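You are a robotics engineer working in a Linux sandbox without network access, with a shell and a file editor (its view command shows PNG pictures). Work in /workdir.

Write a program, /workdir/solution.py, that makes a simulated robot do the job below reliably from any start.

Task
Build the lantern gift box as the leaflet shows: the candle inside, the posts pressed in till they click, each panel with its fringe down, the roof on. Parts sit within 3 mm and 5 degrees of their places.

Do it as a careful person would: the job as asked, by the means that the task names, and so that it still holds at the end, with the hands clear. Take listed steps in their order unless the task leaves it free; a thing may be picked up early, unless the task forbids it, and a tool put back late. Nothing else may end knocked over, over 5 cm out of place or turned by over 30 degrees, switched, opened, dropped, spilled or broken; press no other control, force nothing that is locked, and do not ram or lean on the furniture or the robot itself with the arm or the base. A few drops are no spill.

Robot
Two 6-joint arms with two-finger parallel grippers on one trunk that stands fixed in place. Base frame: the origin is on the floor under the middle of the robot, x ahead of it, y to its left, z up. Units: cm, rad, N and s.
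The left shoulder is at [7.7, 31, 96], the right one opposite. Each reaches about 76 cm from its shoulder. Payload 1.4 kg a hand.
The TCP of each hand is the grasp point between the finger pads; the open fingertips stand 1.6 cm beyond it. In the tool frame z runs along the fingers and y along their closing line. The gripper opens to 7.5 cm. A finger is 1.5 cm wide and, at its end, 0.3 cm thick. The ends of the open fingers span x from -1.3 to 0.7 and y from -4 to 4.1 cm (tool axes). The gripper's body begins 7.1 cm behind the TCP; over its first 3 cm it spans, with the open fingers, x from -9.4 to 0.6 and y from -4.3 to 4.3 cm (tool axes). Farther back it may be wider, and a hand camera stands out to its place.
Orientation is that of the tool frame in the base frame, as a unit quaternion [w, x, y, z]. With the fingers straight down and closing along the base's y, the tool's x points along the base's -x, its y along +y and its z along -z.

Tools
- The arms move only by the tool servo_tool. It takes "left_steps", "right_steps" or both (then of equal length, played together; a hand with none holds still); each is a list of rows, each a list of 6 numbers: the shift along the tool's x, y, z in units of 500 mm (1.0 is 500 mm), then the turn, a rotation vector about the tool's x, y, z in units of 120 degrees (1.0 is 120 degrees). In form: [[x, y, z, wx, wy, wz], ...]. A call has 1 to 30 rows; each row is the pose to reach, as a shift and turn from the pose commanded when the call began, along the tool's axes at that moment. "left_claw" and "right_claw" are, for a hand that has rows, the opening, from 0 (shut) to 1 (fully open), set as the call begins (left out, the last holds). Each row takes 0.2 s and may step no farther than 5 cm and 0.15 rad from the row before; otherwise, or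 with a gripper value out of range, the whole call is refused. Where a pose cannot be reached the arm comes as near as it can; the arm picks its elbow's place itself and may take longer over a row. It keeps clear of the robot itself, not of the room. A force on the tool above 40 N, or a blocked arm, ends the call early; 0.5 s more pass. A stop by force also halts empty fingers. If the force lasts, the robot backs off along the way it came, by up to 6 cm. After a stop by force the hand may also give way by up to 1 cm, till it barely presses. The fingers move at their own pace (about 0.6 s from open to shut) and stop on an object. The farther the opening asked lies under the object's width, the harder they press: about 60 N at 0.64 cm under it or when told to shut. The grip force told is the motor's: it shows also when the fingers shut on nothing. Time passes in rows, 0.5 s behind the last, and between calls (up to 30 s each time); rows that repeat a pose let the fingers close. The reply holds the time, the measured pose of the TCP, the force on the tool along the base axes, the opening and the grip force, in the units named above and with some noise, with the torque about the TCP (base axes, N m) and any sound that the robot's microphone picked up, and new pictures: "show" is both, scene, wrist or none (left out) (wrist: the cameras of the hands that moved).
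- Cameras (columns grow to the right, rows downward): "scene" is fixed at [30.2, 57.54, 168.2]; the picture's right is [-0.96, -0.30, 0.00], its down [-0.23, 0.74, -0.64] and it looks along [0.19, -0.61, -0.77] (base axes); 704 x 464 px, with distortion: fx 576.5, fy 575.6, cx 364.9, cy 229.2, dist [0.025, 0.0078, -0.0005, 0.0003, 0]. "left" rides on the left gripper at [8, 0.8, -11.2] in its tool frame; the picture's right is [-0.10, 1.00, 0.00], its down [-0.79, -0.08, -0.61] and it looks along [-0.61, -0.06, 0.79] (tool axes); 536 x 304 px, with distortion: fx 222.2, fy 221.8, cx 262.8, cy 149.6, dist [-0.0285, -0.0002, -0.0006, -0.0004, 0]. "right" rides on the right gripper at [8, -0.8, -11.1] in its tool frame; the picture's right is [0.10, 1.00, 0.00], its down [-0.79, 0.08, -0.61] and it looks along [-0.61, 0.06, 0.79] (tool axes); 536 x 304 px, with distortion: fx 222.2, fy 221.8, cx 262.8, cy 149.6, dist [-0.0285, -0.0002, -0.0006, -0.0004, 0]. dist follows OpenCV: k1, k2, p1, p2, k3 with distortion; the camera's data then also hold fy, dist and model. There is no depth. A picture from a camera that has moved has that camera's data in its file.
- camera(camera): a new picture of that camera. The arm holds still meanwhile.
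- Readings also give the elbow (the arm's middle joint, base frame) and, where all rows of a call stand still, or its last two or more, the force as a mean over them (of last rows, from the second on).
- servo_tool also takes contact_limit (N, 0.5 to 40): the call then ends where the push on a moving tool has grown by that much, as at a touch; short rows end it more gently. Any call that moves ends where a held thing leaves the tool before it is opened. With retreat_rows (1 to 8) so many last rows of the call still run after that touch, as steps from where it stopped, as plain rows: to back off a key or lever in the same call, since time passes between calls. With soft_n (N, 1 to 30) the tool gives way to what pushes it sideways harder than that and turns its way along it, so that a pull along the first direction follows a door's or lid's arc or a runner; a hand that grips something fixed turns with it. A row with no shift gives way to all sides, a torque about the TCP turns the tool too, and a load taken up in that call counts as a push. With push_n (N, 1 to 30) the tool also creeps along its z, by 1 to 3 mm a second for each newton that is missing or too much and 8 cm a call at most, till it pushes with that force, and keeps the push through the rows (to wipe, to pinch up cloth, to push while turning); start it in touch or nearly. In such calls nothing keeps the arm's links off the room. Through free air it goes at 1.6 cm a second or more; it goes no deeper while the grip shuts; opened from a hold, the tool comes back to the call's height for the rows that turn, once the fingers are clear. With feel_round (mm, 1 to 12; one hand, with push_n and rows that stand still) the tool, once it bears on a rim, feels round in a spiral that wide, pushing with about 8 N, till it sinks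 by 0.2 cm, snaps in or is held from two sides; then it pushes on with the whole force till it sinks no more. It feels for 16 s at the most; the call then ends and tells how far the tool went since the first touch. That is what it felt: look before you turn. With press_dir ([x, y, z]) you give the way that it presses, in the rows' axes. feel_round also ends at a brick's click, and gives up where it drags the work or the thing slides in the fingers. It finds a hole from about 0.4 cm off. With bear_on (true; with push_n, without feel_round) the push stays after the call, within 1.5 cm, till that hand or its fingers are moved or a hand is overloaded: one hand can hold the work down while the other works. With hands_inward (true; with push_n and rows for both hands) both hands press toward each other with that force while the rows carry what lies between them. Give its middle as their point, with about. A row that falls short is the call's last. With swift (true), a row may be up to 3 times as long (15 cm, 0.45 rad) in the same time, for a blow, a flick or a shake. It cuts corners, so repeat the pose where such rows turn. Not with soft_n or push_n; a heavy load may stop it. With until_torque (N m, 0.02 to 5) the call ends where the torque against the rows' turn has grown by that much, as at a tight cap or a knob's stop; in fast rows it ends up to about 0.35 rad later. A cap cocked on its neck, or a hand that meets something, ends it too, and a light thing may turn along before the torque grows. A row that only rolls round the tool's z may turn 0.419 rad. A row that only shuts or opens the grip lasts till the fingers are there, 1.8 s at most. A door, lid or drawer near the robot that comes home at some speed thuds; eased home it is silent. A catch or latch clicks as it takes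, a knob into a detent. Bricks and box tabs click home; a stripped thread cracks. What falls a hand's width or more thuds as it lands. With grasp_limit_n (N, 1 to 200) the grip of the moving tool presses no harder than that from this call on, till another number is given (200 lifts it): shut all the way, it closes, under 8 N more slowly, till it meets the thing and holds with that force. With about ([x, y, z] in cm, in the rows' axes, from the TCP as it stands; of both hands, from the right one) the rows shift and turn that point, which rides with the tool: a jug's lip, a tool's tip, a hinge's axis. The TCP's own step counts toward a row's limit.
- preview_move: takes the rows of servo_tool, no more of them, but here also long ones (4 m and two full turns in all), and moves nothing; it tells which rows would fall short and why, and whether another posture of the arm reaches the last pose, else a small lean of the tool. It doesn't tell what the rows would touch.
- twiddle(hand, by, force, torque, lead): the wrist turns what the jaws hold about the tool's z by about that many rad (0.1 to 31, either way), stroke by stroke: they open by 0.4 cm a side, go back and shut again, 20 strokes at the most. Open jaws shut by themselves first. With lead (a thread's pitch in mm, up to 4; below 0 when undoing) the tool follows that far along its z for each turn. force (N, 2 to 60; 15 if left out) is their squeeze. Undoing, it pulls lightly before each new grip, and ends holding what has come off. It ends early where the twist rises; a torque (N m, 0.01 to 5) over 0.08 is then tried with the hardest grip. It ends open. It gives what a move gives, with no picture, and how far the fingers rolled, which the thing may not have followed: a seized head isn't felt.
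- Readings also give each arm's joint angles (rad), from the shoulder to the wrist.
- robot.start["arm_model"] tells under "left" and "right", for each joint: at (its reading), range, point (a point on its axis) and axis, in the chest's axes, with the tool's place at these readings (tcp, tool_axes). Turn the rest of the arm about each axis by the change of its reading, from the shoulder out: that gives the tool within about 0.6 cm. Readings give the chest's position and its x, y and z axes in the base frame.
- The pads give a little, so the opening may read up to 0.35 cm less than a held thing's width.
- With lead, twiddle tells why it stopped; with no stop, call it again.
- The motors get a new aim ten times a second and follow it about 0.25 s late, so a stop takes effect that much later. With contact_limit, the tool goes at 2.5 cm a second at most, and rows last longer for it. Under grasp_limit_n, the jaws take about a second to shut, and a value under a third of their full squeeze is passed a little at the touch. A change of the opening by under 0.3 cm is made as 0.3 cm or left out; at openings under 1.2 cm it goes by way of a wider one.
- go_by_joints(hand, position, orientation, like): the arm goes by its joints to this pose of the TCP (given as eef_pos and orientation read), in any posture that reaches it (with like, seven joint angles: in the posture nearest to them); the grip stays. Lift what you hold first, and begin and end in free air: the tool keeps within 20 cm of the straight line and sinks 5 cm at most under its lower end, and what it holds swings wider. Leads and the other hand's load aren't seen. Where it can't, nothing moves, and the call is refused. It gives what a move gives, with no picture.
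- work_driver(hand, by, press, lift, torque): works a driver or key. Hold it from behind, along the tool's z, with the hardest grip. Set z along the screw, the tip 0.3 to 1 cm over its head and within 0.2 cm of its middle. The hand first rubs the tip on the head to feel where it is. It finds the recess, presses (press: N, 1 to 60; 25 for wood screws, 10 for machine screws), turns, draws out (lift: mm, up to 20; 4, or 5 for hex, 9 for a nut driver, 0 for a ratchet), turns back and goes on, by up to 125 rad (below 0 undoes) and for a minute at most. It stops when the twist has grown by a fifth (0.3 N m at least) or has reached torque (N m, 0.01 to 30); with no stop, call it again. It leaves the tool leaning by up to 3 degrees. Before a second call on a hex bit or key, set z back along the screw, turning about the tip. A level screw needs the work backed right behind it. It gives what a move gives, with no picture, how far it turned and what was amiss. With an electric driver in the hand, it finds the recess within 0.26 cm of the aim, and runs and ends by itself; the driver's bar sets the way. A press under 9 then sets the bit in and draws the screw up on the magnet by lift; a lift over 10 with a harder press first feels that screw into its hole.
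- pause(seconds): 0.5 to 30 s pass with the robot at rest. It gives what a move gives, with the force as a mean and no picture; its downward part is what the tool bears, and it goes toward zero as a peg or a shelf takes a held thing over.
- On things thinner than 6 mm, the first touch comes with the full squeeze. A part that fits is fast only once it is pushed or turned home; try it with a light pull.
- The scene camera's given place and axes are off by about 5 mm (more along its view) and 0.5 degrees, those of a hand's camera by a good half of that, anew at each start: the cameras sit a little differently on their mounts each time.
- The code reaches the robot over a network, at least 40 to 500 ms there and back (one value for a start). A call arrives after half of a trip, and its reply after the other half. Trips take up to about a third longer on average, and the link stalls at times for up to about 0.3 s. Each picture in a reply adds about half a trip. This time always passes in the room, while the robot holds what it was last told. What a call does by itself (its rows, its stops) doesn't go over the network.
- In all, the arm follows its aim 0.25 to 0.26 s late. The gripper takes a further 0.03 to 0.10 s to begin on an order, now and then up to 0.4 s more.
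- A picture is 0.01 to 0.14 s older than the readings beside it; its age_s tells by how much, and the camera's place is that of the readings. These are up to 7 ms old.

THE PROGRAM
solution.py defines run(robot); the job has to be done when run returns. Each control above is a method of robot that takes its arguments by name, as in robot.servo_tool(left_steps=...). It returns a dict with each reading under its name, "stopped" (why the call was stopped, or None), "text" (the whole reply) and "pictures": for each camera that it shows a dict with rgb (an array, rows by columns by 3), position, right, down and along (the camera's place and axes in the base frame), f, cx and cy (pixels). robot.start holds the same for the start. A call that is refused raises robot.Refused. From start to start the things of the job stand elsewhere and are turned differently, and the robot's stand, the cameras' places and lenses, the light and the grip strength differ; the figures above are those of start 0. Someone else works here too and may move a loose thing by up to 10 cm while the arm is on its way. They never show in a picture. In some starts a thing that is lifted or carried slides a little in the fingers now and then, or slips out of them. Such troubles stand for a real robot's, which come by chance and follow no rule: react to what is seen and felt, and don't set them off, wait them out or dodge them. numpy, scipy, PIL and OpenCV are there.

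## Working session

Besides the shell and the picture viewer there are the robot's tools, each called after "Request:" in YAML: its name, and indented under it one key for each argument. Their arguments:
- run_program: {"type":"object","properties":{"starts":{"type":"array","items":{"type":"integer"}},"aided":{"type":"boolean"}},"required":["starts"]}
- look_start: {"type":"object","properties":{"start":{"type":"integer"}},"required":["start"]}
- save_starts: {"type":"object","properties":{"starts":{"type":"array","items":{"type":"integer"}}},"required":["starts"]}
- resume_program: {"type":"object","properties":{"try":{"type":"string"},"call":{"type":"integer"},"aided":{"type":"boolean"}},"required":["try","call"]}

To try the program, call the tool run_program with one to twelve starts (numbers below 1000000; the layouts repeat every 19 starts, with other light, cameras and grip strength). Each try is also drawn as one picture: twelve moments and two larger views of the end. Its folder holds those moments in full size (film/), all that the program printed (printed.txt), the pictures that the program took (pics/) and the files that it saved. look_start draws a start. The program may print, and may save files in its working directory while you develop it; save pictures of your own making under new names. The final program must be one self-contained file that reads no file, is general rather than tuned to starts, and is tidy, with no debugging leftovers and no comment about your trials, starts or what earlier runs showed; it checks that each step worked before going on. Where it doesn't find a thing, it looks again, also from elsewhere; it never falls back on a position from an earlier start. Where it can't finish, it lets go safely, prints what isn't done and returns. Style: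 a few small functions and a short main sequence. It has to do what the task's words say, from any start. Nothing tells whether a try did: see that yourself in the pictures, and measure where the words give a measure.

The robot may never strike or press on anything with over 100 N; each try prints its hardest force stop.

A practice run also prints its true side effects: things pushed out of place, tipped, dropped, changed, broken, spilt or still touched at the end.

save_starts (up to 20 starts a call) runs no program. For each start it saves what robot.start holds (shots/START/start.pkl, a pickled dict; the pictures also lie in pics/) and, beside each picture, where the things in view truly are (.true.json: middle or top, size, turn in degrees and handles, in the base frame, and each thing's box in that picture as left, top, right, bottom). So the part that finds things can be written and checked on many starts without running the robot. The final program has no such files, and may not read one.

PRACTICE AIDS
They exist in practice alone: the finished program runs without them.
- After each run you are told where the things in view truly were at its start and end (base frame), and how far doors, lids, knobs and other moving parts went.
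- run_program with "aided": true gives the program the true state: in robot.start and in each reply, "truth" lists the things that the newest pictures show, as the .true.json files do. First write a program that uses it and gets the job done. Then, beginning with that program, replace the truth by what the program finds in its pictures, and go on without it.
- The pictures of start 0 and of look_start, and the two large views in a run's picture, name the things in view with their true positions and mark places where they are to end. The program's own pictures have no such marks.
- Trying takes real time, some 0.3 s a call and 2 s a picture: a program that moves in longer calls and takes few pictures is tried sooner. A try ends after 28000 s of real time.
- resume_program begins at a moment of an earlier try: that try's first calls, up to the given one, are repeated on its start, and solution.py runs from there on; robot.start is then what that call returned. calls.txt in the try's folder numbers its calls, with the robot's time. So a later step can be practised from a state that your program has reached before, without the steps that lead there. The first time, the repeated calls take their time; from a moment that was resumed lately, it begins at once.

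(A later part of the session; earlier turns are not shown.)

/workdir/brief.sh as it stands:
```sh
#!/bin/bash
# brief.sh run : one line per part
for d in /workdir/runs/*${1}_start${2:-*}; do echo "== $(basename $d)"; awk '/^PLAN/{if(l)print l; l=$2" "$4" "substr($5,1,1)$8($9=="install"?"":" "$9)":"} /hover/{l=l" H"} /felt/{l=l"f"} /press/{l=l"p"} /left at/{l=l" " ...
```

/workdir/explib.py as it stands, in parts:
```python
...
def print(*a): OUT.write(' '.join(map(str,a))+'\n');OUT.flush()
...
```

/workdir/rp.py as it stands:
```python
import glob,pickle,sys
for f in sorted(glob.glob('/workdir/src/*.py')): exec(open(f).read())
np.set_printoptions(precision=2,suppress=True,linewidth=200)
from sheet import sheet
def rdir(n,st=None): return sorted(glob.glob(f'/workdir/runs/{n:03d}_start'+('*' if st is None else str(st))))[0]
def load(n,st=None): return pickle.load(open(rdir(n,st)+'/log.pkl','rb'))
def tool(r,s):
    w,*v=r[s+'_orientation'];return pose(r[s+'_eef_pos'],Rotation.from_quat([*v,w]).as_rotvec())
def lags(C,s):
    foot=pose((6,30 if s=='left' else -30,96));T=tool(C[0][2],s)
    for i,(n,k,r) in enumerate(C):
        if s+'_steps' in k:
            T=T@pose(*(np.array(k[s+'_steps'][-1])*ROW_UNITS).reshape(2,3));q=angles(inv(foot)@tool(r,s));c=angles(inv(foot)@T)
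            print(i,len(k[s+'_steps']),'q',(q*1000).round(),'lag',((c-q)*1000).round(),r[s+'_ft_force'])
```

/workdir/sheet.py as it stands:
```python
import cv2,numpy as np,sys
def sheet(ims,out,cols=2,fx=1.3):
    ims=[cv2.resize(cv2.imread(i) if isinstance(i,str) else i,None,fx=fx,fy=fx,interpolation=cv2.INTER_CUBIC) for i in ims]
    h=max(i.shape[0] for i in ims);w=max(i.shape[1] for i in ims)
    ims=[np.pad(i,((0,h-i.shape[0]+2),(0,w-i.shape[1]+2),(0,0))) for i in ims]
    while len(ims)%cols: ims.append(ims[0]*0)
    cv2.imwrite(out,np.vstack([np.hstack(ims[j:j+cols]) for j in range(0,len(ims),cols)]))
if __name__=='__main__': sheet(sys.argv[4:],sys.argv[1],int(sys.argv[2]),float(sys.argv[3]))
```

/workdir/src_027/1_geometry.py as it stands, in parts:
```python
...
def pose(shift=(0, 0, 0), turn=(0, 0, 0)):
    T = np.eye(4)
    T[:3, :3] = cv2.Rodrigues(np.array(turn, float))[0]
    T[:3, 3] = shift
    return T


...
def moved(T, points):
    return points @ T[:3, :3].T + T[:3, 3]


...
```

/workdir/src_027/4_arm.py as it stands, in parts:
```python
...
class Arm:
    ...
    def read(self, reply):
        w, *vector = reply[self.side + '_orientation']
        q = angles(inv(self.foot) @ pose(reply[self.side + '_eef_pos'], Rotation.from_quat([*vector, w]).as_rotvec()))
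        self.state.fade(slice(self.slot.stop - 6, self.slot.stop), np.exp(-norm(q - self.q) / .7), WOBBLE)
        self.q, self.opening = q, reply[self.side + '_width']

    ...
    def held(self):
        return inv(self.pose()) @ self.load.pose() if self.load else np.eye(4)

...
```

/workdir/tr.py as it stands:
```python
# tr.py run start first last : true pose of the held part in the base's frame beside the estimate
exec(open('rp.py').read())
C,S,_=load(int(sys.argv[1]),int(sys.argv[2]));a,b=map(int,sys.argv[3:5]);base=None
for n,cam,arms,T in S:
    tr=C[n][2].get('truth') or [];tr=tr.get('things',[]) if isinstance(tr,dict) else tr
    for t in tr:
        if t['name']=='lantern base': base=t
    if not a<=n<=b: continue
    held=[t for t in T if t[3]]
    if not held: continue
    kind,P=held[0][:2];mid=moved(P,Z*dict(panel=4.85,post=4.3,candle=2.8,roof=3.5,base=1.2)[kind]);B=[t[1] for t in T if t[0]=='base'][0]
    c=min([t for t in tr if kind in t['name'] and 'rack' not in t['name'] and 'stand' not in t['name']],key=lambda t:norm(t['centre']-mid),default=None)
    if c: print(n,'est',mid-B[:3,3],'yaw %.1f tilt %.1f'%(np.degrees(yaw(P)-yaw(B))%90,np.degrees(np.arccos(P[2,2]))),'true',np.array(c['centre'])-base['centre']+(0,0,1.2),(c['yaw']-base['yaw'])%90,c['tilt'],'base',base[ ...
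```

```bash
cd /workdir && ./brief.sh 027 128 && grep -n "PLAN\|TROUBLE" runs/027_start128/out.txt | cut -c1-140
```

```text
== 027_start128
16 base l10 carry:|TROUBLE the base has moved|24 base l30 carry:|43 candle l50 carry:|62 candle l10: H 0.95|82 post r20: Hp 0.99|110 post r15: Hf 0.99|134 post r25: Hf 0.99|154 post r30: Hf 1.00|179 panel l10: H H 0.88|211 panel l10: H 0.91|233 panel l10: H H H H H H H H H H H|TROUBLE out of reach|364 panel l10: H 0.88|378 panel l25: H 0.94|399 roof r10: H 0.95|calls 429 clock None cpu 106.40|
8:PLAN 16 t42 base left -0.53 lean 10 carry [52.96  9.36] [33.   4.5]
10:TROUBLE the base has moved
12:PLAN 24 t78 base left -0.18 lean 30 carry [62.01  8.53] [33.   4.5]
22:PLAN 43 t126 candle left 0.14 lean 50 carry [69.24 34.71] [36. 24.]
33:PLAN 62 t169 candle left 0.19 lean 10 install [36.96 23.77] [0. 0.]
53:PLAN 82 t207 post right 0.19 lean 20 install [51.28 -6.47] [-4.6  4.6]
80:PLAN 110 t267 post right 0.20 lean 15 install [ 52.2  -11.99] [-4.6 -4.6]
105:PLAN 134 t319 post right 0.35 lean 25 install [ 57.66 -11.12] [4.6 4.6]
127:PLAN 154 t366 post right 0.31 lean 30 install [56.69 -5.66] [ 4.6 -4.6]
154:PLAN 179 t421 panel left 0.15 lean 10 install [48.4  31.91] [0.  4.6]
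183:PLAN 211 t493 panel left 0.17 lean 10 install [51.62 30.12] [-4.6  0. ]
202:PLAN 233 t541 panel left 0.15 lean 10 install [54.85 28.41] [ 0.  -4.6]
338:TROUBLE out of reach
343:PLAN 364 t776 panel left 0.15 lean 10 install [54.4  28.43] [ 0.  -4.6]
355:PLAN 378 t813 panel left 0.47 lean 25 install [58.   26.76] [4.6 0. ]
374:PLAN 399 t856 roof right 0.02 lean 10 install [ 53.92 -26.1 ] [-0.  0.]
```

```bash
cd /workdir && sed -n 202,354p runs/027_start128/out.txt | grep -v "trials\|settle" | cut -c1-150; python3 tr.py 27 128 240 376 | cut -c1-150
```

```text
PLAN 233 t541 panel left 0.15 lean 10 install [54.85 28.41] [ 0.  -4.6]
  look 236 l ra0.99
  look 238 l ra0.97
  look 240 l ra0.95
  took panel 0.20 [-0.11  0.05 -0.14  0.04  0.17  0.07]
  look 243 l ra0.98 pa1.00 held [-0.05 -0.   -0.02  0.01 -0.57 -0.09]
  look 246 l ba0.87 st0.98 ro0.97 pa0.73 held [-0.05 -0.   -0.02 -0.01 -0.56 -0.13]
  look 248 l ba0.86 st0.98 ro0.95 pa0.77 held [-0.05 -0.   -0.02 -0.01 -0.57 -0.14]
  hover [-0.04 -0.07 10.57 -0.04  0.1  -0.02] aim [0. 0.] drift [0. 0.]
  down [-0.01  0.03  9.59  0.2  -0.14 -0.01]
  look 250 l ba0.86 st0.98 ro0.98 pa0.80 held [-0.06 -0.   -0.03  0.02 -0.49 -0.14]
  end [ 0.03 -0.03  9.61  0.15  0.02  0.  ]
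  look 255 r ba0.92 st0.99 ra1.00 pa0.98 held [ 0.23 -0.01 -0.09  0.19  0.56  0.76]
  look 258 l ba0.87 st0.98 ro0.96 pa0.81 held [ 0.14 -0.03 -0.03  0.1   2.38  0.78]
  look 260 l ba0.88 st0.98 ro0.95 pa0.75 held [ 0.13 -0.03 -0.03  0.09  2.43  0.84]
  hover [-0.02  0.01 10.54  0.05 -0.17 -0.4 ] aim [0. 0.] drift [-0.01  0.02]
  down [ 0.1  -0.04  9.42  0.07 -0.09  0.09]
  look 262 l ba0.84 st0.98 ro0.95 pa0.83 held [ 0.13 -0.03 -0.03  0.1   2.1   0.96]
  end [ 0.14 -0.01  9.49  0.12 -0.44  0.07]
  look 266 r ba0.90 st0.99 ra1.00 pa0.95 held [ 0.32 -0.04  0.03  0.24  1.79  1.7 ]
  look 268 l ba0.86 st0.99 ro0.95 pa0.76 held [ 0.25 -0.06  0.04  0.15  3.12  1.61]
  look 270 l ba0.91 st0.98 ro0.95 pa0.71 held [ 0.22 -0.07  0.04  0.14  3.29  1.6 ]
  hover [-0.05  0.06 10.75 -0.12 -0.26 -0.19] aim [-0.06  0.05] drift [ 0.05 -0.01]
  down [-0.04  0.06  9.49  0.55 -0.32  0.3 ]
  look 272 l ba0.89 st0.99 ro0.95 pa0.82 held [ 0.21 -0.07  0.04  0.16  3.26  1.6 ]
  end [-0.02  0.1   9.52  0.76 -0.46  0.24]
  look 276 r ba0.94 st1.00 ra1.00 pa0.93 held [-0.19 -0.05  0.15  0.12  3.34  1.15]
  look 278 l ba0.90 st0.99 ro0.94 pa0.80 held [ 0.01 -0.05  0.05 -0.    1.39  0.77]
  hover [-0.01 -0.13 10.56  0.24 -2.04  0.62] aim [ 0.01 -0.11] drift [0.06 0.  ]
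  down [ 0.23 -0.03  9.41  0.33 -0.81  0.16]
  look 280 l ba0.87 st0.98 ro0.97 pa0.84 held [ 0.02 -0.04  0.04  0.04  1.06  0.75]
  end [ 0.28 -0.02  9.46  0.34 -1.18  0.31]
  look 284 r ba0.91 st0.99 ra1.00 pa1.00 held [ 0.09 -0.05  0.02  0.18  1.72  1.29]
  look 286 l ba0.87 st0.98 ro0.95 pa0.84 held [ 0.13 -0.05 -0.    0.08  1.5   1.17]
  hover [-0.18  0.03 10.52  0.06  0.29  0.21] aim [0.08 0.1 ] drift [0.19 0.05]
  down [-0.14  0.18  9.68  0.39 -0.35  0.33]
  look 288 l ba0.86 st0.98 ro0.96 pa0.88 held [ 0.12 -0.05  0.01  0.12  1.67  1.02]
  end [-0.09  0.11  9.68  0.34 -0.15  0.23]
  look 292 r ba0.92 st0.99 ra1.00 pa1.00 held [ 0.15 -0.05  0.13  0.07  1.26  0.64]
  look 295 l ba0.87 st0.96 ro0.95 pa0.69 held [ 0.08 -0.06  0.14  0.04  1.52  0.92]
  hover [-0.17 -0.15 10.52 -0.44  0.28 -0.22] aim [-0.15 -0.03] drift [0.06 0.09]
  down [-0.11 -0.03  8.43  0.43 -0.11 -0.05]
   ! 297 stopped in row 5 (left hand): the force on the tool changed by as much as was asked; the commanded pose now lies on the row's line, as far al
  look 298 l ba0.86 st0.98 ro0.91 pa0.83 held [ 0.06 -0.06  0.14  0.01  1.55  0.95]
  end [-0.11 -0.01  5.52  0.47  0.13 -0.14]
  look 302 r ba0.91 st1.00 ra1.00 pa0.98 held [ 0.02 -0.05  0.07 -0.01  1.84  0.57]
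  look 306 l ba0.87 st0.98 ro0.97 pa0.77 held [ 0.01 -0.04  0.08 -0.02  1.52  0.63]
  hover [ 0.16 -0.17 10.65  0.03 -0.39 -0.16] aim [ 0.14 -0.09] drift [0.09 0.09]
  down [ 0.29 -0.08  9.36  0.57 -0.78  0.05]
  look 308 l ba0.87 st0.99 ro0.95 pa0.85 held [ 0.02 -0.04  0.09 -0.    1.29  0.65]
  end [ 0.33 -0.07  9.4   0.52 -1.03  0.  ]
  look 312 r ba0.92 st0.99 ra1.00 pa0.95 held [-0.02 -0.04 -0.01  0.09  1.42  1.11]
  look 314 l ba0.89 st0.99 ro0.96 pa0.84 held [ 0.08 -0.04 -0.08  0.09  0.13  0.85]
  hover [-0.2   0.08 10.6  -0.13 -1.05  0.26] aim [-0.05  0.18] drift [0.18 0.09]
  down [-0.14  0.08  9.66  0.4  -0.79  0.47]
  look 316 l ba0.87 st0.98 ro0.93 pa0.84 held [ 0.07 -0.04 -0.07  0.1   0.18  0.73]
  end [-0.14  0.1   9.66  0.33 -0.67  0.46]
  look 320 r ba0.93 st0.99 ra0.94 pa1.00 held [ 0.08 -0.04  0.14  0.17  1.2   0.57]
  look 322 l ba0.86 st0.98 ro0.94 pa0.71 held [ 0.02 -0.04  0.09  0.02  1.    0.62]
  hover [-0.2  -0.22 10.6   0.34 -0.16  0.31] aim [-0.09 -0.18] drift [0.12 0.04]
  down [-0.18 -0.18  9.85  0.41 -0.09  0.32]
  look 324 l ba0.87 st0.98 ro0.97 pa0.84 held [ 0.01 -0.04  0.09  0.01  1.03  0.55]
  end [-0.08 -0.22  9.9   0.48 -0.17  0.12]
  look 328 r ba0.92 st0.99 ra1.00 pa1.00 held [-0.24 -0.04 -0.01 -0.02  1.22  0.53]
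  look 330 l ba0.88 st0.99 ro0.97 pa0.82 held [-0.   -0.02  0.04 -0.03  1.51  0.36]
  look 332 l ba0.87 st0.99 ro0.97 pa0.78 held [-0.   -0.02  0.04 -0.02  1.49  0.35]
  hover [ 0.13  0.02 10.6   0.1   0.02  0.19] aim [0.2  0.07] drift [0.07 0.04]
  down [ 0.26 -0.02  9.43  0.58 -0.62  0.32]
  look 334 l ba0.86 st0.99 ro0.98 pa0.88 held [-0.   -0.02  0.04  0.02  1.36  0.4 ]
  end [ 0.25  0.02  9.46  0.54 -0.74  0.29]
  look 338 r ba0.92 st0.99 ra1.00 pa0.95 held [-0.09 -0.02  0.01  0.01  0.58  0.67]
  look 343 l ra0.98 pa1.00 held [-0.03 -0.02 -0.1   0.1  -0.89  0.27]
  look 346 l ra0.97 pa1.00 held [-0.03 -0.02 -0.1   0.1  -0.93  0.19]
  look 350 l ra0.99 pa1.00 held [-0.03 -0.01 -0.1   0.09 -0.95  0.15]
  look 353 l ra0.97 pa0.98 held [-0.03 -0.01 -0.1   0.09 -0.97  0.11]
  hover [ 0.05  0.02  2.14 -0.21 -0.06 -0.1 ] aim [0. 0.] drift [0. 0.]
  down [-0.04  0.07  1.71  0.21 -0.18  0.35]
  look 355 l ra0.98 pa1.00 held [-0.04 -0.01 -0.1   0.03 -1.03 -0.02]
  end [-0.03  0.06  1.74  0.24 -0.24  0.49]
TROUBLE out of reach
  look 361 l ra0.99 pa1.00 held [-0.04 -0.01 -0.09  0.05 -1.02 -0.03]
  look 364 r st1.00 ra0.95 pa0.96 held [-0.03 -0.01 -0.08  0.05 -0.85  0.06]
PLAN 364 t776 panel left 0.15 lean 10 install [54.4  28.43] [ 0.  -4.6]
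  look 369 l ba0.89 st0.98 ro0.95 pa0.65 held [-0.03 -0.01 -0.08  0.03 -0.84  0.  ]
  look 372 l ba0.86 st0.98 ro0.93 pa0.76 held [-0.03 -0.01 -0.08  0.02 -0.85 -0.03]
  hover [ 0.03 -0.07 10.53 -0.4  -0.15  0.23] aim [0. 0.] drift [0. 0.]
  down [ 0.13  0.02  8.45  0.16 -0.54  0.28]
  look 375 l ba0.85 st0.99 ro0.78 held [-0.04 -0.01 -0.08  0.03 -0.85 -0.02]
  end [ 0.21  0.02  0.03  0.2  -0.61  0.22]
  look 378 l ba0.87 st0.98 ro0.95
  left at [-0.   -0.01  0.    0.06 -0.01 -0.17] 0.88
243 est [21.47 23.89  7.41] yaw 62.2 tilt 0.6 true [21.5 23.7  7.4] 62.0 1 base [32.2, 4.5] 90.0 None
246 est [-4.34  0.07 19.17] yaw 0.7 tilt 0.6 true [-4.4  0.3 19.3] 0.0 1 base [32.2, 4.5] 90.0 None
248 est [-4.67  0.03 17.82] yaw 90.0 tilt 0.1 true [-4.7  0.3 17.9] 89.0 0 base [32.2, 4.5] 90.0 None
250 est [-4.65 -0.02 16.86] yaw 0.0 tilt 0.2 true [-4.7  0.3 17. ] 89.0 0 base [32.2, 4.5] 90.0 None
255 est [-4.68  0.41 18.04] yaw 89.2 tilt 1.5 true [-4.7  0.3 18.1] 89.0 0 base [32.2, 4.5] 90.0 None
258 est [-4.54  0.08 17.86] yaw 90.0 tilt 2.0 true [-4.5  0.  18. ] 0.0 1 base [32.2, 4.5] 90.0 None
260 est [-4.59  0.05 17.79] yaw 89.6 tilt 0.2 true [-4.6  0.  17.9] 0.0 3 base [32.2, 4.5] 90.0 None
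262 est [-4.62 -0.09 16.74] yaw 0.1 tilt 0.5 true [-4.6 -0.1 16.8] 0.0 3 base [32.2, 4.5] 90.0 None
266 est [-4.71  0.   18.29] yaw 89.2 tilt 0.5 true [-4.7 -0.2 18.4] 0.0 3 base [32.2, 4.5] 90.0 None
268 est [-4.51  0.08 17.78] yaw 0.1 tilt 1.8 true [-4.5 -0.1 18. ] 1.0 2 base [32.2, 4.5] 90.0 None
270 est [-4.53  0.08 18.  ] yaw 89.8 tilt 0.3 true [-4.5 -0.1 18.2] 1.0 4 base [32.2, 4.5] 90.0 None
272 est [-4.56  0.06 16.77] yaw 0.2 tilt 0.9 true [-4.5 -0.1 17. ] 1.0 4 base [32.2, 4.5] 90.0 None
276 est [-4.59 -0.3  18.04] yaw 1.1 tilt 0.7 true [-4.6 -0.1 18.2] 2.0 4 base [32.2, 4.5] 90.0 None
278 est [-4.75  0.19 17.81] yaw 0.6 tilt 2.1 true [-4.7  0.3 18. ] 1.0 4 base [32.2, 4.5] 90.0 None
280 est [-4.65 -0.17 16.71] yaw 0.3 tilt 1.2 true [-4.6 -0.1 16.9] 1.0 3 base [32.2, 4.5] 90.0 None
284 est [-4.7  -0.04 18.32] yaw 89.9 tilt 0.3 true [-4.7  0.  18.4] 1.0 3 base [32.2, 4.5] 90.0 None
286 est [-4.57  0.17 17.77] yaw 0.2 tilt 0.3 true [-4.5  0.1 17.9] 1.0 2 base [32.2, 4.5] 90.0 None
288 est [-4.52  0.11 16.93] yaw 0.2 tilt 0.4 true [-4.5  0.1 17.1] 1.0 3 base [32.2, 4.5] 90.0 None
292 est [-4.48  0.13 18.1 ] yaw 0.6 tilt 0.4 true [-4.5  0.2 18.3] 1.0 2 base [32.2, 4.5] 90.0 None
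295 est [-4.71  0.15 17.77] yaw 89.8 tilt 0.5 true [-4.7  0.2 18. ] 0.0 2 base [32.2, 4.5] 90.0 None
298 est [-4.65  0.11 12.77] yaw 89.9 tilt 0.5 true [-4.7  0.2 13. ] 0.0 2 base [32.2, 4.5] 90.0 stopped in row 5 (left hand): 
302 est [-4.69  0.14 18.25] yaw 0.2 tilt 0.7 true [-4.7  0.3 18.4] 0.0 2 base [32.2, 4.5] 90.0 None
306 est [-4.77 -0.11 17.9 ] yaw 89.8 tilt 0.4 true [-4.8  0.  18.1] 0.0 3 base [32.2, 4.5] 90.0 None
308 est [-4.71 -0.23 16.64] yaw 90.0 tilt 1.2 true [-4.7 -0.1 16.9] 0.0 3 base [32.2, 4.5] 90.0 None
312 est [-4.83 -0.15 18.35] yaw 89.5 tilt 0.4 true [-4.8  0.  18.4] 0.0 3 base [32.2, 4.5] 90.0 None
314 est [-4.5   0.31 17.84] yaw 0.3 tilt 1.1 true [-4.5  0.4 17.9] 1.0 2 base [32.2, 4.5] 90.0 None
316 est [-4.53  0.22 16.91] yaw 0.5 tilt 0.8 true [-4.5  0.4 17. ] 1.0 2 base [32.2, 4.5] 90.0 None
320 est [-4.61  0.38 17.92] yaw 0.9 tilt 0.7 true [-4.7  0.4 18.1] 1.0 1 base [32.2, 4.5] 90.0 None
322 est [-4.84  0.23 17.85] yaw 0.3 tilt 0.4 true [-4.9  0.4 18.1] 0.0 2 base [32.2, 4.5] 90.0 None
324 est [-4.86  0.1  17.15] yaw 0.1 tilt 0.5 true [-4.9  0.3 17.4] 0.0 2 base [32.2, 4.5] 90.0 None
328 est [-4.87 -0.05 18.44] yaw 0.3 tilt 0.6 true [-4.9  0.4 18.5] 0.0 1 base [32.2, 4.5] 90.0 None
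330 est [-4.46  0.18 17.77] yaw 0.0 tilt 0.5 true [-4.5  0.3 17.9] 0.0 2 base [32.2, 4.5] 90.0 None
332 est [-4.59 -0.12 17.85] yaw 0.2 tilt 0.1 true [-4.6  0.1 18. ] 0.0 2 base [32.2, 4.5] 90.0 None
334 est [-4.63 -0.17 16.71] yaw 0.3 tilt 0.9 true [-4.7  0.  16.9] 0.0 3 base [32.2, 4.5] 90.0 None
338 est [-4.75 -0.34 18.19] yaw 90.0 tilt 1.3 true [-4.8 -0.1 18.2] 0.0 2 base [32.2, 4.5] 90.0 None
343 est [21.58 23.58  9.49] yaw 62.5 tilt 2.2 true [21.7 23.5  9.4] 62.0 1 base [32.2, 4.5] 90.0 None
346 est [21.4  23.94  7.79] yaw 62.3 tilt 0.1 true [21.5 23.9  7.7] 62.0 1 base [32.2, 4.5] 90.0 None
350 est [21.31 23.82  7.57] yaw 62.4 tilt 0.1 true [21.4 23.7  7.4] 62.0 1 base [32.2, 4.5] 90.0 None
353 est [21.4  23.86  7.79] yaw 62.0 tilt 0.2 true [21.5 23.8  7.7] 62.0 1 base [32.2, 4.5] 90.0 None
355 est [21.34 23.78  7.39] yaw 62.6 tilt 0.3 true [21.5 23.7  7.3] 62.0 1 base [32.2, 4.5] 90.0 None
361 est [21.13 23.77  7.86] yaw 62.6 tilt 0.7 true [21.2 23.7  7.7] 62.0 1 base [32.2, 4.5] 90.0 None
364 est [21.15 23.77  7.84] yaw 62.5 tilt 0.7 true [21.3 23.7  7.7] 62.0 1 base [32.2, 4.5] 90.0 None
369 est [-4.28 -0.12 19.93] yaw 0.6 tilt 0.7 true [-4.3  0.2 20. ] 0.0 1 base [32.2, 4.5] 90.0 None
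372 est [-4.63  0.01 17.78] yaw 0.2 tilt 0.4 true [-4.7  0.3 17.8] 0.0 1 base [32.2, 4.5] 90.0 None
375 est [-4.59 -0.14  7.28] yaw 0.2 tilt 0.6 true [-4.7  0.1  7.3] 0.0 0 base [32.2, 4.5] 90.0 None
```

```bash
cd /workdir && cat > bias.py <<'EOF'
# bias.py RUN... : estimate minus truth of held panels at their first hover, along the tool's upright axes
exec(open('rp.py').read())
rows=[]
for run in sys.argv[1:]:
  for d in sorted(glob.glob(f'runs/{int(run):03d}_start*')):
    try: C,S,_=pickle.load(open(d+'/log.pkl','rb'))
    except Exception: continue
    S={s[0]:s for s in S}; L=open(d+'/out.txt').read().split('\n'); kind=None; n=None; cur=None
    for l in L:
        if l.startswith('PLAN'):
            w=l.split(); kind=w[3] if 'install' in l else None; side=w[4]; lean=int(w[7]); cur=None
        if l.startswith('  look'): n=int(l.split()[1])
        if l.startswith('  hover') and kind=='panel':
            if cur is not None: cur[-1]+=1; continue
            tr=C[n][2].get('truth') or []; tr=tr.get('things',[]) if isinstance(tr,dict) else tr
            base=[t for t in tr if t['name']=='lantern base']
            _,cam,arms,T=S[n]; held=[t for t in T if t[3]]
            if not base or not held: continue
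            P=held[0][1]; B=[t[1] for t in T if t[0]=='base'][0]; mid=moved(P,4.85*Z)
            c=min([t for t in tr if t['name']=='lantern panel'],key=lambda t:norm(t['centre']-mid))
            e=(mid-B[:3,3])-(np.array(c['centre'])-base[0]['centre']+(0,0,1.2))
            H=arms[side=='right'][1]; y=H[:3,1]*(1,1,0); y/=norm(y); x=np.cross(Z,y); x*=np.sign(x@H[:3,0])
            cur=[d[5:],side[0],lean,e@x,e@y,e[2],c['tilt'],norm(mid[:2]-(6,30 if side=='left' else -30)),1]; rows.append(cur)
A=np.array([r[2:] for r in rows],float)
print(len(A),'mean',A.mean(0),'sd',A.std(0))
for s in 'lr': B=A[[r[1]==s for r in rows]]; print(s,len(B),B.mean(0),B.std(0))
for lo,hi in((0,12),(12,22),(22,70)): B=A[(A[:,0]>lo)&(A[:,0]<=hi)]; print(lo,hi,len(B),B.mean(0),B.std(0))
for r in rows:
    if r[-1]>1: print(r[:3],np.array(r[3:],float))
print(np.bincount(A[:,-1].astype(int)))
import collections
by=collections.defaultdict(list)
for r in rows: by[r[0]].append(r[3])
for k,v in by.items(): print(k,np.array(v),end=' | ')
EOF
python3 bias.py 19 21 27
```

```text
90 mean [12.72 -0.09 -0.    0.14  1.   36.42  2.4 ] sd [4.84 0.33 0.06 0.4  1.74 7.42 2.87]
l 90 [12.72 -0.09 -0.    0.14  1.   36.42  2.4 ] [4.84 0.33 0.06 0.4  1.74 7.42 2.87]
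r 0 [nan nan nan nan nan nan nan] [nan nan nan nan nan nan nan]
0 12 63 [10.   -0.1   0.01  0.17  1.25 34.07  2.89] [0.   0.39 0.06 0.47 2.01 6.37 3.3 ]
12 22 20 [16.75 -0.09 -0.    0.08  0.45 42.45  1.3 ] [2.38 0.1  0.04 0.12 0.5  6.46 0.56]
22 70 7 [25.71  0.   -0.06  0.03  0.29 40.32  1.14] [1.75 0.07 0.05 0.08 0.45 7.39 0.35]
['021_start100', 'l', 10] [ 0.01  0.07 -0.09  2.   23.78  3.  ]
['021_start100', 'l', 10] [-0.01 -0.01  0.07  1.   33.05 10.  ]
['021_start100', 'l', 10] [ 0.29 -0.02  0.73  3.   33.5  10.  ]
['021_start100', 'l', 10] [ 0.5   0.16  1.47  2.   33.36  4.  ]
['021_start100', 'l', 10] [ 0.49  0.13  1.59  2.   34.49 10.  ]
['021_start102', 'l', 10] [-0.24  0.04 -0.06  0.   43.44  3.  ]
['021_start108', 'l', 10] [ 0.03 -0.05 -0.    1.   39.96  2.  ]
['021_start108', 'l', 10] [-0.06 -0.03  0.49  2.   40.22 10.  ]
['021_start108', 'l', 10] [ 0.28  0.06  1.64  2.   40.21  6.  ]
['021_start108', 'l', 10] [ 0.47  0.06  2.16 12.   41.45 10.  ]
['021_start108', 'l', 10] [ 0.59  0.09  1.    7.   43.11 10.  ]
['021_start109', 'l', 20] [-0.31 -0.05 -0.02  1.   46.51  3.  ]
['021_start109', 'l', 10] [-0.27 -0.01 -0.11  0.   40.91  2.  ]
['021_start109', 'l', 25] [ 0.01 -0.14 -0.11  0.   47.19  2.  ]
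['021_start113', 'l', 15] [-0.03 -0.01  0.04  1.   44.55  2.  ]
['021_start97', 'l', 10] [-1.88  0.02 -0.15  5.   26.92 10.  ]
['021_start97', 'l', 10] [-2.09  0.13  0.    6.   26.81 10.  ]
['021_start97', 'l', 10] [-0.24 -0.07 -0.6   5.   26.85 10.  ]
['021_start97', 'l', 10] [ 0.24 -0.01 -0.45  4.   27.15  4.  ]
['027_start117', 'l', 20] [-0.04 -0.01  0.04  1.   45.96  2.  ]
['027_start119', 'l', 10] [ 0.01 -0.04  0.53  1.   27.64  2.  ]
['027_start127', 'l', 10] [-0.04 -0.06  0.02  1.   39.37  3.  ]
['027_start127', 'l', 10] [-0.07  0.1   0.41  2.   39.28  3.  ]
['027_start127', 'l', 15] [-0.11  0.    0.06  0.   45.83  2.  ]
['027_start127', 'l', 15] [-0.11  0.04  0.42  1.   45.73  2.  ]
['027_start128', 'l', 10] [-0.18 -0.    0.04  1.   40.75  2.  ]
['027_start128', 'l', 10] [-0.27  0.03 -0.08  0.   33.98 11.  ]
['027_start146', 'l', 10] [-0.08 -0.04 -0.01  1.   36.42  2.  ]
['027_start146', 'l', 10] [-0.06  0.07  0.33  1.   35.25  5.  ]
[ 0 61 10  5  2  1  1  0  0  0  9  1]
021_start100 [-0.12  0.01 -0.13 -0.01  0.29  0.5   0.49] | 021_start102 [-0.2  -0.13 -0.24 -0.1 ] | 021_start107 [ 0.    0.03  0.11 -0.02] | 021_start108 [ 0.01 -0.2   0.03 -0.06  0.28  0.47  0.59] | 021_start109 [-0.31 -0.07 -0.27  0.01] | 021_start113 [-0.19 -0.03 -0.12  0.06] | 021_start95 [-0.06 -0.12  0.02 -0.2 ] | 021_start97 [-0.01 -0.13  0.04 -1.88 -2.09 -0.24  0.24] | 027_start114 [-0.1  -0.22  0.15 -0.15] | 027_start116 [-0.08 -0.05 -0.12 -0.12] | 027_start117 [-0.15 -0.04 -0.03  0.06] | 027_start119 [-0.08 -0.12  0.01 -0.07] | 027_start121 [-0.11 -0.07 -0.05 -0.14] | 027_start126 [ 0.16 -0.12 -0.06  0.05] | 027_start127 [-0.04 -0.07 -0.11 -0.11] | 027_start128 [-0.18 -0.09 -0.27 -0.29 -0.07] | 027_start133 [-0.13 -0.18 -0.19 -0.2 ] | 027_start135 [-0.17 -0.14  0.05 -0.11] | 027_start138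 [-0.06 -0.12 -0.09 -0.04] | 027_start146 [-0.08 -0.06  0.01 -0.18] | /workdir/bias.py:26: RuntimeWarning: Mean of empty slice.
  for s in 'lr': B=A[[r[1]==s for r in rows]]; print(s,len(B),B.mean(0),B.std(0))
numpy/_core/_methods.py:136: RuntimeWarning: invalid value encountered in divide
  ret = um.true_divide(
numpy/_core/_methods.py:222: RuntimeWarning: Degrees of freedom <= 0 for slice
  ret = _var(a, axis=axis, dtype=dtype, out=out, ddof=ddof,
numpy/_core/_methods.py:180: RuntimeWarning: invalid value encountered in divide
  arrmean = um.true_divide(arrmean, div, out=arrmean,
numpy/_core/_methods.py:211: RuntimeWarning: invalid value encountered in divide
  ret = um.true_divide(
```

```bash
cd /workdir && cat > bias2.py <<'EOF'
# bias2.py KIND RUN... : estimate minus truth of the taken part at the stages of its move, along the tool's upright axes
exec(open('rp.py').read())
import collections
K=sys.argv[1]; MID=dict(panel=4.85,post=4.3,candle=2.8,roof=3.55)[K]
HOLD=dict(panel=('rack','panel rack',1.2),post=('stand','post stand',1.1)).get(K)
out=collections.defaultdict(list)
def truth(r):
    tr=r.get('truth') or []; return tr.get('things',[]) if isinstance(tr,dict) else tr
for run in sys.argv[2:]:
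  for d in sorted(glob.glob(f'runs/{int(run):03d}_start*')):
    try: C,S,_=pickle.load(open(d+'/log.pkl','rb'))
    except Exception: continue
    S={s[0]:s for s in S}; L=open(d+'/out.txt').read().split('\n'); kind=None; n=None
    def err(n,ref,tag):
        tr=truth(C[n][2]); R=[t for t in tr if t['name']==ref[1]]; _,cam,arms,T=S[n]; H=arms[side=='right'][1]
        if not R: return
        P=min([t for t in T if t[0]==K],key=lambda t:norm(t[1][:3,3]+MID*Z-H[:3,3]))[1]; B=[t[1] for t in T if t[0]==ref[0]][0]; mid=moved(P,MID*Z)
        c=min([t for t in tr if t['name'].endswith(K)],key=lambda t:norm(t['centre']-mid),default=None)
        if not c: return
        y=H[:3,1]*(1,1,0); y/=norm(y); x=np.cross(Z,y); x*=np.sign(x@H[:3,0]); A=np.array([x,y,Z])
        e1=mid-c['centre']; e2=B[:3,3]+ref[2]*Z-R[0]['centre']
        if norm(e1-e2)<.6: out[tag].append(np.r_[A@(e1-e2),A@e1,A@e2,np.degrees(P[:3,2]@x)])
    for l in L:
        if l.startswith('PLAN'):
            w=l.split(); kind=w[3] if 'install' in l else None; side=w[4]; stage=0
        if kind!=K: continue
        if l.startswith('  look'):
            n=int(l.split()[1])
            if stage==1 and HOLD: err(n,HOLD,'2 lifted')
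            if stage==2: err(n,('base','lantern base',1.2),'3 above')
            stage+=stage in(1,2)
        if l.startswith('  took'):
            stage=1
            if HOLD: err(n,HOLD,'1 before grip')
        if l.startswith('  hover') and stage==3: err(n,('base','lantern base',1.2),'4 hover'); stage=4
        if l.startswith('  left at'): err(n,('base','lantern base',1.2),'5 left')
for k in sorted(out): A=np.array(out[k]); print(k,len(A),'rel/part/ref mean',A.mean(0),'sd',A.std(0)[[0,1,2,9]])
EOF
python3 bias2.py panel 21 27; python3 bias2.py post 21 27;  python3 bias2.py roof 21 27; python3 bias2.py candle 21 27
```

```text
1 before grip 79 rel/part/ref mean [ 0.    0.    0.06 -0.07 -0.15  0.06 -0.07 -0.15  0.    0.02] sd [0.05 0.05 0.03 0.08]
2 lifted 79 rel/part/ref mean [-0.06  0.01  0.05 -0.12 -0.15  0.05 -0.07 -0.16  0.    0.14] sd [0.06 0.05 0.05 0.27]
3 above 78 rel/part/ref mean [-0.08 -0.    0.07 -0.17  0.12  0.07 -0.1   0.12  0.   -0.22] sd [0.09 0.05 0.15 0.39]
4 hover 79 rel/part/ref mean [-0.08 -0.01  0.06 -0.17  0.11  0.06 -0.09  0.11  0.    0.01] sd [0.09 0.06 0.15 0.18]
5 left 77 rel/part/ref mean [-0.01 -0.    0.05 -0.1   0.09  0.05 -0.09  0.09  0.    0.  ] sd [0.06 0.05 0.01 0.01]
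1 before grip 80 rel/part/ref mean [ 0.01 -0.01  0.01 -0.09  0.01  0.01 -0.1   0.02  0.   -0.02] sd [0.05 0.05 0.02 0.1 ]
2 lifted 80 rel/part/ref mean [ 0.04 -0.01  0.03 -0.14  0.03  0.03 -0.17  0.05  0.   -0.59] sd [0.06 0.06 0.08 0.27]
3 above 80 rel/part/ref mean [ 0.02  0.01  0.05  0.06 -0.02  0.05  0.03 -0.03  0.   -0.14] sd [0.07 0.05 0.1  0.37]
4 hover 80 rel/part/ref mean [ 0.03  0.    0.07  0.06 -0.03  0.07  0.03 -0.03  0.   -0.08] sd [0.07 0.05 0.08 0.19]
5 left 80 rel/part/ref mean [ 0.02  0.    0.02  0.04 -0.02  0.02  0.02 -0.02  0.   -0.03] sd [0.05 0.04 0.01 0.08]
3 above 17 rel/part/ref mean [ 0.02  0.04  0.28  0.07 -0.03  0.28  0.05 -0.08  0.   -1.18] sd [0.1  0.09 0.04 0.4 ]
4 hover 17 rel/part/ref mean [ 0.01  0.02  0.29  0.06 -0.06  0.29  0.05 -0.08  0.   -0.01] sd [0.09 0.11 0.05 0.2 ]
5 left 17 rel/part/ref mean [ 0.03  0.02  0.16  0.02 -0.06  0.16 -0.   -0.08  0.   -0.02] sd [0.07 0.07 0.05 0.12]
3 above 20 rel/part/ref mean [ 0.12  0.01 -0.    0.02  0.12 -0.   -0.1   0.11  0.    0.03] sd [0.07 0.05 0.06 0.81]
4 hover 20 rel/part/ref mean [ 0.15  0.01  0.03  0.05  0.12  0.03 -0.1   0.11  0.    0.04] sd [0.07 0.05 0.06 0.18]
5 left 20 rel/part/ref mean [-0.01  0.02 -0.07 -0.12  0.13 -0.07 -0.11  0.11  0.   -0.15] sd [0.03 0.04 0.02 0.12]
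```

```bash
cd /workdir && cat crop.py raw.py sheet.py; cat ba.py | head -60
```

```text
# crop.py folder n1 n2 ... [box x0 y0 x1 y1] [fx f] : sheet of overlays, upright
import sys,cv2,glob,numpy as np
from sheet import sheet
a=sys.argv[1:];d=sorted(glob.glob('runs/*'+a[0]))[-1] if not a[0].startswith('/') else a[0];box=None;fx=1;cols=2
if 'box' in a: i=a.index('box');box=list(map(int,a[i+1:i+5]));del a[i:i+5]
if 'fx' in a: i=a.index('fx');fx=float(a[i+1]);del a[i:i+2]
if 'cols' in a: i=a.index('cols');cols=int(a[i+1]);del a[i:i+2]
ims=[]
for n in a[1:]:
    im=cv2.imread(f'{d}/o{int(n):03d}.jpg')
    if im.shape[0]==456: im=im[::-1,::-1]
    if box: im=im[box[1]:box[3],box[0]:box[2]]
    im=np.ascontiguousarray(im);cv2.putText(im,n,(3,14),0,.5,(0,255,255),1);ims.append(im)
sheet(ims,'v/a.png',cols,fx)
# raw.py folder n... : raw pictures, upright
import sys,pickle,cv2,glob,numpy as np
from sheet import sheet
a=sys.argv[1:];d=sorted(glob.glob('runs/*'+a[0]))[-1];box=None;fx=1;cols=2
if 'box' in a: i=a.index('box');box=list(map(int,a[i+1:i+5]));del a[i:i+5]
if 'fx' in a: i=a.index('fx');fx=float(a[i+1]);del a[i:i+2]
if 'cols' in a: i=a.index('cols');cols=int(a[i+1]);del a[i:i+2]
C=pickle.load(open(d+'/log.pkl','rb'))[0];ims=[]
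for n in a[1:]:
    name,p=list(C[int(n)][2]['pictures'].items())[0];im=p['rgb'][...,::-1]
    if name!='scene': im=im[::-1,::-1]
    if box: im=im[box[1]:box[3],box[0]:box[2]]
    im=cv2.resize(np.ascontiguousarray(im),None,fx=fx,fy=fx,interpolation=cv2.INTER_CUBIC);cv2.putText(im,n,(3,14),0,.5,(0,255,255),1);ims.append(im)
sheet(ims,'v/a.png',cols,1)
import cv2,numpy as np,sys
def sheet(ims,out,cols=2,fx=1.3):
    ims=[cv2.resize(cv2.imread(i) if isinstance(i,str) else i,None,fx=fx,fy=fx,interpolation=cv2.INTER_CUBIC) for i in ims]
    h=max(i.shape[0] for i in ims);w=max(i.shape[1] for i in ims)
    ims=[np.pad(i,((0,h-i.shape[0]+2),(0,w-i.shape[1]+2),(0,0))) for i in ims]
    while len(ims)%cols: ims.append(ims[0]*0)
    cv2.imwrite(out,np.vstack([np.hstack(ims[j:j+cols]) for j in range(0,len(ims),cols)]))
if __name__=='__main__': sheet(sys.argv[4:],sys.argv[1],int(sys.argv[2]),float(sys.argv[3]))
# shape bundle adjustment: free pose per picture, shared dimensions
exec(open('rp.py').read())
class Cam:
    def __init__(s,T): s.T=T
    def pose(s): return s.T
class Obj:
    def __init__(s,solids,T): s.T=T;s.set(solids)
    def set(s,solids): s.solids=solids;s.outline=np.vstack([x.outline for x in solids])
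    def pose(s): return s.T
def shots(runs,wrist=True):
    for d in runs:
        C,S,_=pickle.load(open(d+'/log.pkl','rb'))
        for n,cam,hands,things in S:
            name,pic=list(C[n][2]['pictures'].items())[0]
            if (name!='scene')!=wrist: continue
            yield d,n,View(pic,Cam(cam),[(hand_solids(o,.4),T) for o,T in hands]),things
def adjust(data,shape,p,free_,prior=(3,3,3,.3,.3,.3),rounds=6,minpts=60):
    # data: list of (view, others, T)
    p=dict(p);objs=[Obj(shape(**p),T.copy()) for v,o,T in data];acc=[np.zeros(6) for _ in data];W0=np.diag(1/np.square(prior))
    for it in range(rounds):
        base=shape(**p);O=np.vstack([s.outline for s in base])[:,:3];D=[]
        for k in free_:
            for eps in(1e-5,-1e-5):
                o=np.vstack([s.outline for s in shape(**{**p,k:p[k]+eps})])[:,:3]
                if o.shape==O.shape: D.append((o-O)/eps);break
        D=np.array(D);H=np.eye(len(free_))*10;g=np.zeros(len(free_));keep=[];hits=[]
        for (v,others,_),ob,a in zip(data,objs,acc):
            ob.set(base);e=Edges(v,ob,v.blinds+others+[(base,ob.T)])
            if len(e.index)<minpts: keep.append(None);continue
            P=O[e.index];u=v.project(moved(ob.T,P));reach=4 if it<2 else 2.5;off,cl=e.measure(u,reach)
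            S=np.stack([((v.project(moved(ob.T,P+1e-3*x))-u)*e.normal).sum(1)*1e3 for x in np.eye(3)],1)
            A=np.c_[S,np.cross(P,S)];B=np.einsum('ni,kni->nk',S,D[:,e.index]);w=cl/(1+(off/(.3*reach))**2)*e.sure
            AA=inv(A.T*w@A+W0);AB=A.T*w@B;ga=A.T*w@off-W0@a
            H+=B.T*w@B-AB.T@AA@AB;g+=B.T*w@off-AB.T@AA@ga;keep.append((AA,AB,ga));hits.append(((abs(off)<.7)&(cl>.3))[e.sure].mean() if e.sure.any() else 0)
        d=np.linalg.solve(H,g) if it else g*0
        for k,x in zip(free_,d): p[k]+=x
        for ob,k,a in zip(objs,keep,acc):
            if k: x=k[0]@(k[2]-k[1]@d);ob.T=ob.T@pose(x[:3],x[3:]);a+=x
    print(len(hits),'hit %.3f'%np.mean(hits),{k:round(float(p[k]),3) for k in free_},'sd',np.sqrt(np.diag(inv(H))).round(3))
    return p,objs
def gather(runs,kind,near=35,test=lambda t:True,step=1):
    out=[]
    for d,n,v,things in list(shots(runs))[::step]:
        for i,t in enumerate(things):
            T=t[1]
            if t[0]==kind and test(t) and norm(T[:3,3]-v.camera.T[:3,3])<near and v.shows(v.project(T[:3,3])):
                out.append((v,[(SHAPES[o[0]],o[1]) for j,o in enumerate(things) if j!=i],T));v.tag=(d,n)
    return out
def draw(v,others,ob,fx=3,pad=25):
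    e=Edges(v,ob,v.blinds+others+[(ob.solids,ob.T)]);u=v.project(moved(ob.T,ob.outline[e.index,:3]));off,cl=e.measure(u,2)
    im=cv2.resize(np.clip(v.image[...,::-1]**.7*255,0,255).astype(np.uint8),None,fx=fx,fy=fx,interpolation=cv2.INTER_CUBIC)
    for a,ok in zip(u,(abs(off)<.7)&(cl>.3)): cv2.circle(im,tuple((((a+.5)*fx-.5)*16).astype(int)),13,(0,255,0) if ok else(255,0,255),-1,cv2.LINE_AA,4)
    lo=np.maximum(u.min(0)-pad,0).astype(int)*fx;hi=(u.max(0)+pad).astype(int)*fx
    return np.ascontiguousarray(im[lo[1]:hi[1],lo[0]:hi[0]][::-1,::-1])
```

```bash
cd /workdir && python3 - <<'EOF'
import cv2,numpy as np
ims=[cv2.imread(f'runs/027_start128/o{n}.jpg') for n in (243,248,255,328)]
a=np.vstack([np.hstack(ims[:2]),np.hstack(ims[2:])]); cv2.imwrite('v/a.png',a); print(a.shape)
EOF
```

```text
(912, 1608, 3)
```

View /workdir/v/a.png

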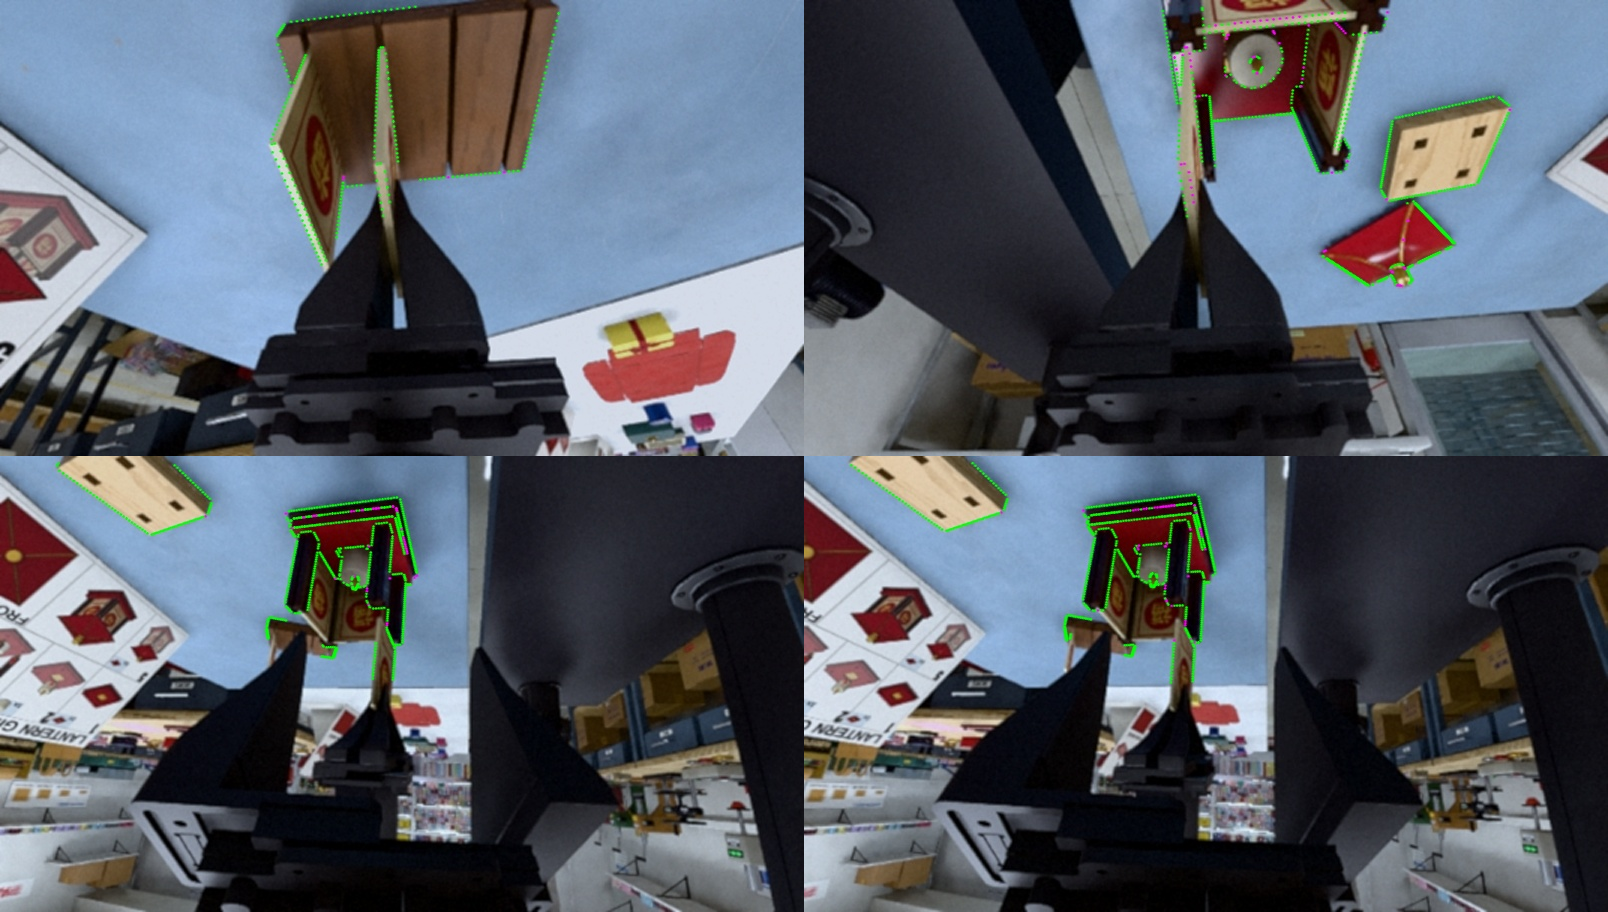

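```bash
cd /workdir && cat > bias3.py <<'EOF'
exec(open('rp.py').read())
rows=[]
def truth(r):
    tr=r.get('truth') or []; return tr.get('things',[]) if isinstance(tr,dict) else tr
for run in sys.argv[1:]:
  for d in sorted(glob.glob(f'runs/{int(run):03d}_start*')):
    try: C,S,_=pickle.load(open(d+'/log.pkl','rb'))
    except Exception: continue
    S={s[0]:s for s in S}; L=open(d+'/out.txt').read().split('\n'); kind=None; n=None
    for l in L:
        if l.startswith('PLAN'):
            w=l.split(); kind=w[3] if 'install' in l else None; side=w[4]; lean=int(w[7]); stage=0
        if kind!='panel': continue
        if l.startswith('  took'): stage=1; off=np.array(l.split('[')[1].strip(' ]').split(),float)
        if l.startswith('  look'):
            n=int(l.split()[1])
            if ' held [' in l: h=np.array(l.split('held [')[1].strip(' ]\n').split(),float)
        if l.startswith('  hover') and stage==1:
            stage=2; tr=truth(C[n][2]); base=[t for t in tr if t['name']=='lantern base']
            _,cam,arms,T=S[n]; held=[t for t in T if t[3]]
            if not base or not held: continue
            P=held[0][1]; B=[t[1] for t in T if t[0]=='base'][0]; mid=moved(P,4.85*Z)
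            c=min([t for t in tr if t['name']=='lantern panel'],key=lambda t:norm(t['centre']-mid))
            e=(mid-B[:3,3])-(np.array(c['centre'])-base[0]['centre']+(0,0,1.2))
            H=arms[side=='right'][1]; y=H[:3,1]*(1,1,0); y/=norm(y); x=np.cross(Z,y); x*=np.sign(x@H[:3,0])
            D=pose(h[:3],np.radians(h[3:]))   # in tool axes
            local=inv(D)@inv(H)@P; mid0=moved(H@local,4.85*Z); foot0=moved(H@local,0*Z)
            rows.append([e@x,(e+mid0-mid)@x,(mid-mid0)@x,(P[:3,3]-foot0)@x,h[4],e[2],c['tilt'],off[0],off[2],lean])
A=np.array(rows); A=A[(abs(A[:,5])<.25)&(abs(A[:,0])<.5)&(abs(A[:,2])<.25)]
print('n',len(A),'cols: err, err uncorrected, corr mid, corr foot, corr pitch, zerr, true tilt, offx, offz, lean')
print(A.mean(0)); print(A.std(0)); print(np.corrcoef(A.T)[:2])
EOF
python3 bias3.py 21 27
```

```text
n 70 cols: err, err uncorrected, corr mid, corr foot, corr pitch, zerr, true tilt, offx, offz, lean
[-0.09 -0.04 -0.05 -0.09 -0.47  0.02  0.44 -0.02 -0.05 13.36]
[0.09 0.09 0.03 0.05 0.31 0.09 0.52 0.09 0.1  5.26]
[[ 1.    0.93  0.34  0.36  0.27  0.42  0.1  -0.04  0.08  0.35]
 [ 0.93  1.   -0.04  0.02  0.1   0.49  0.07  0.09 -0.04  0.24]]
```

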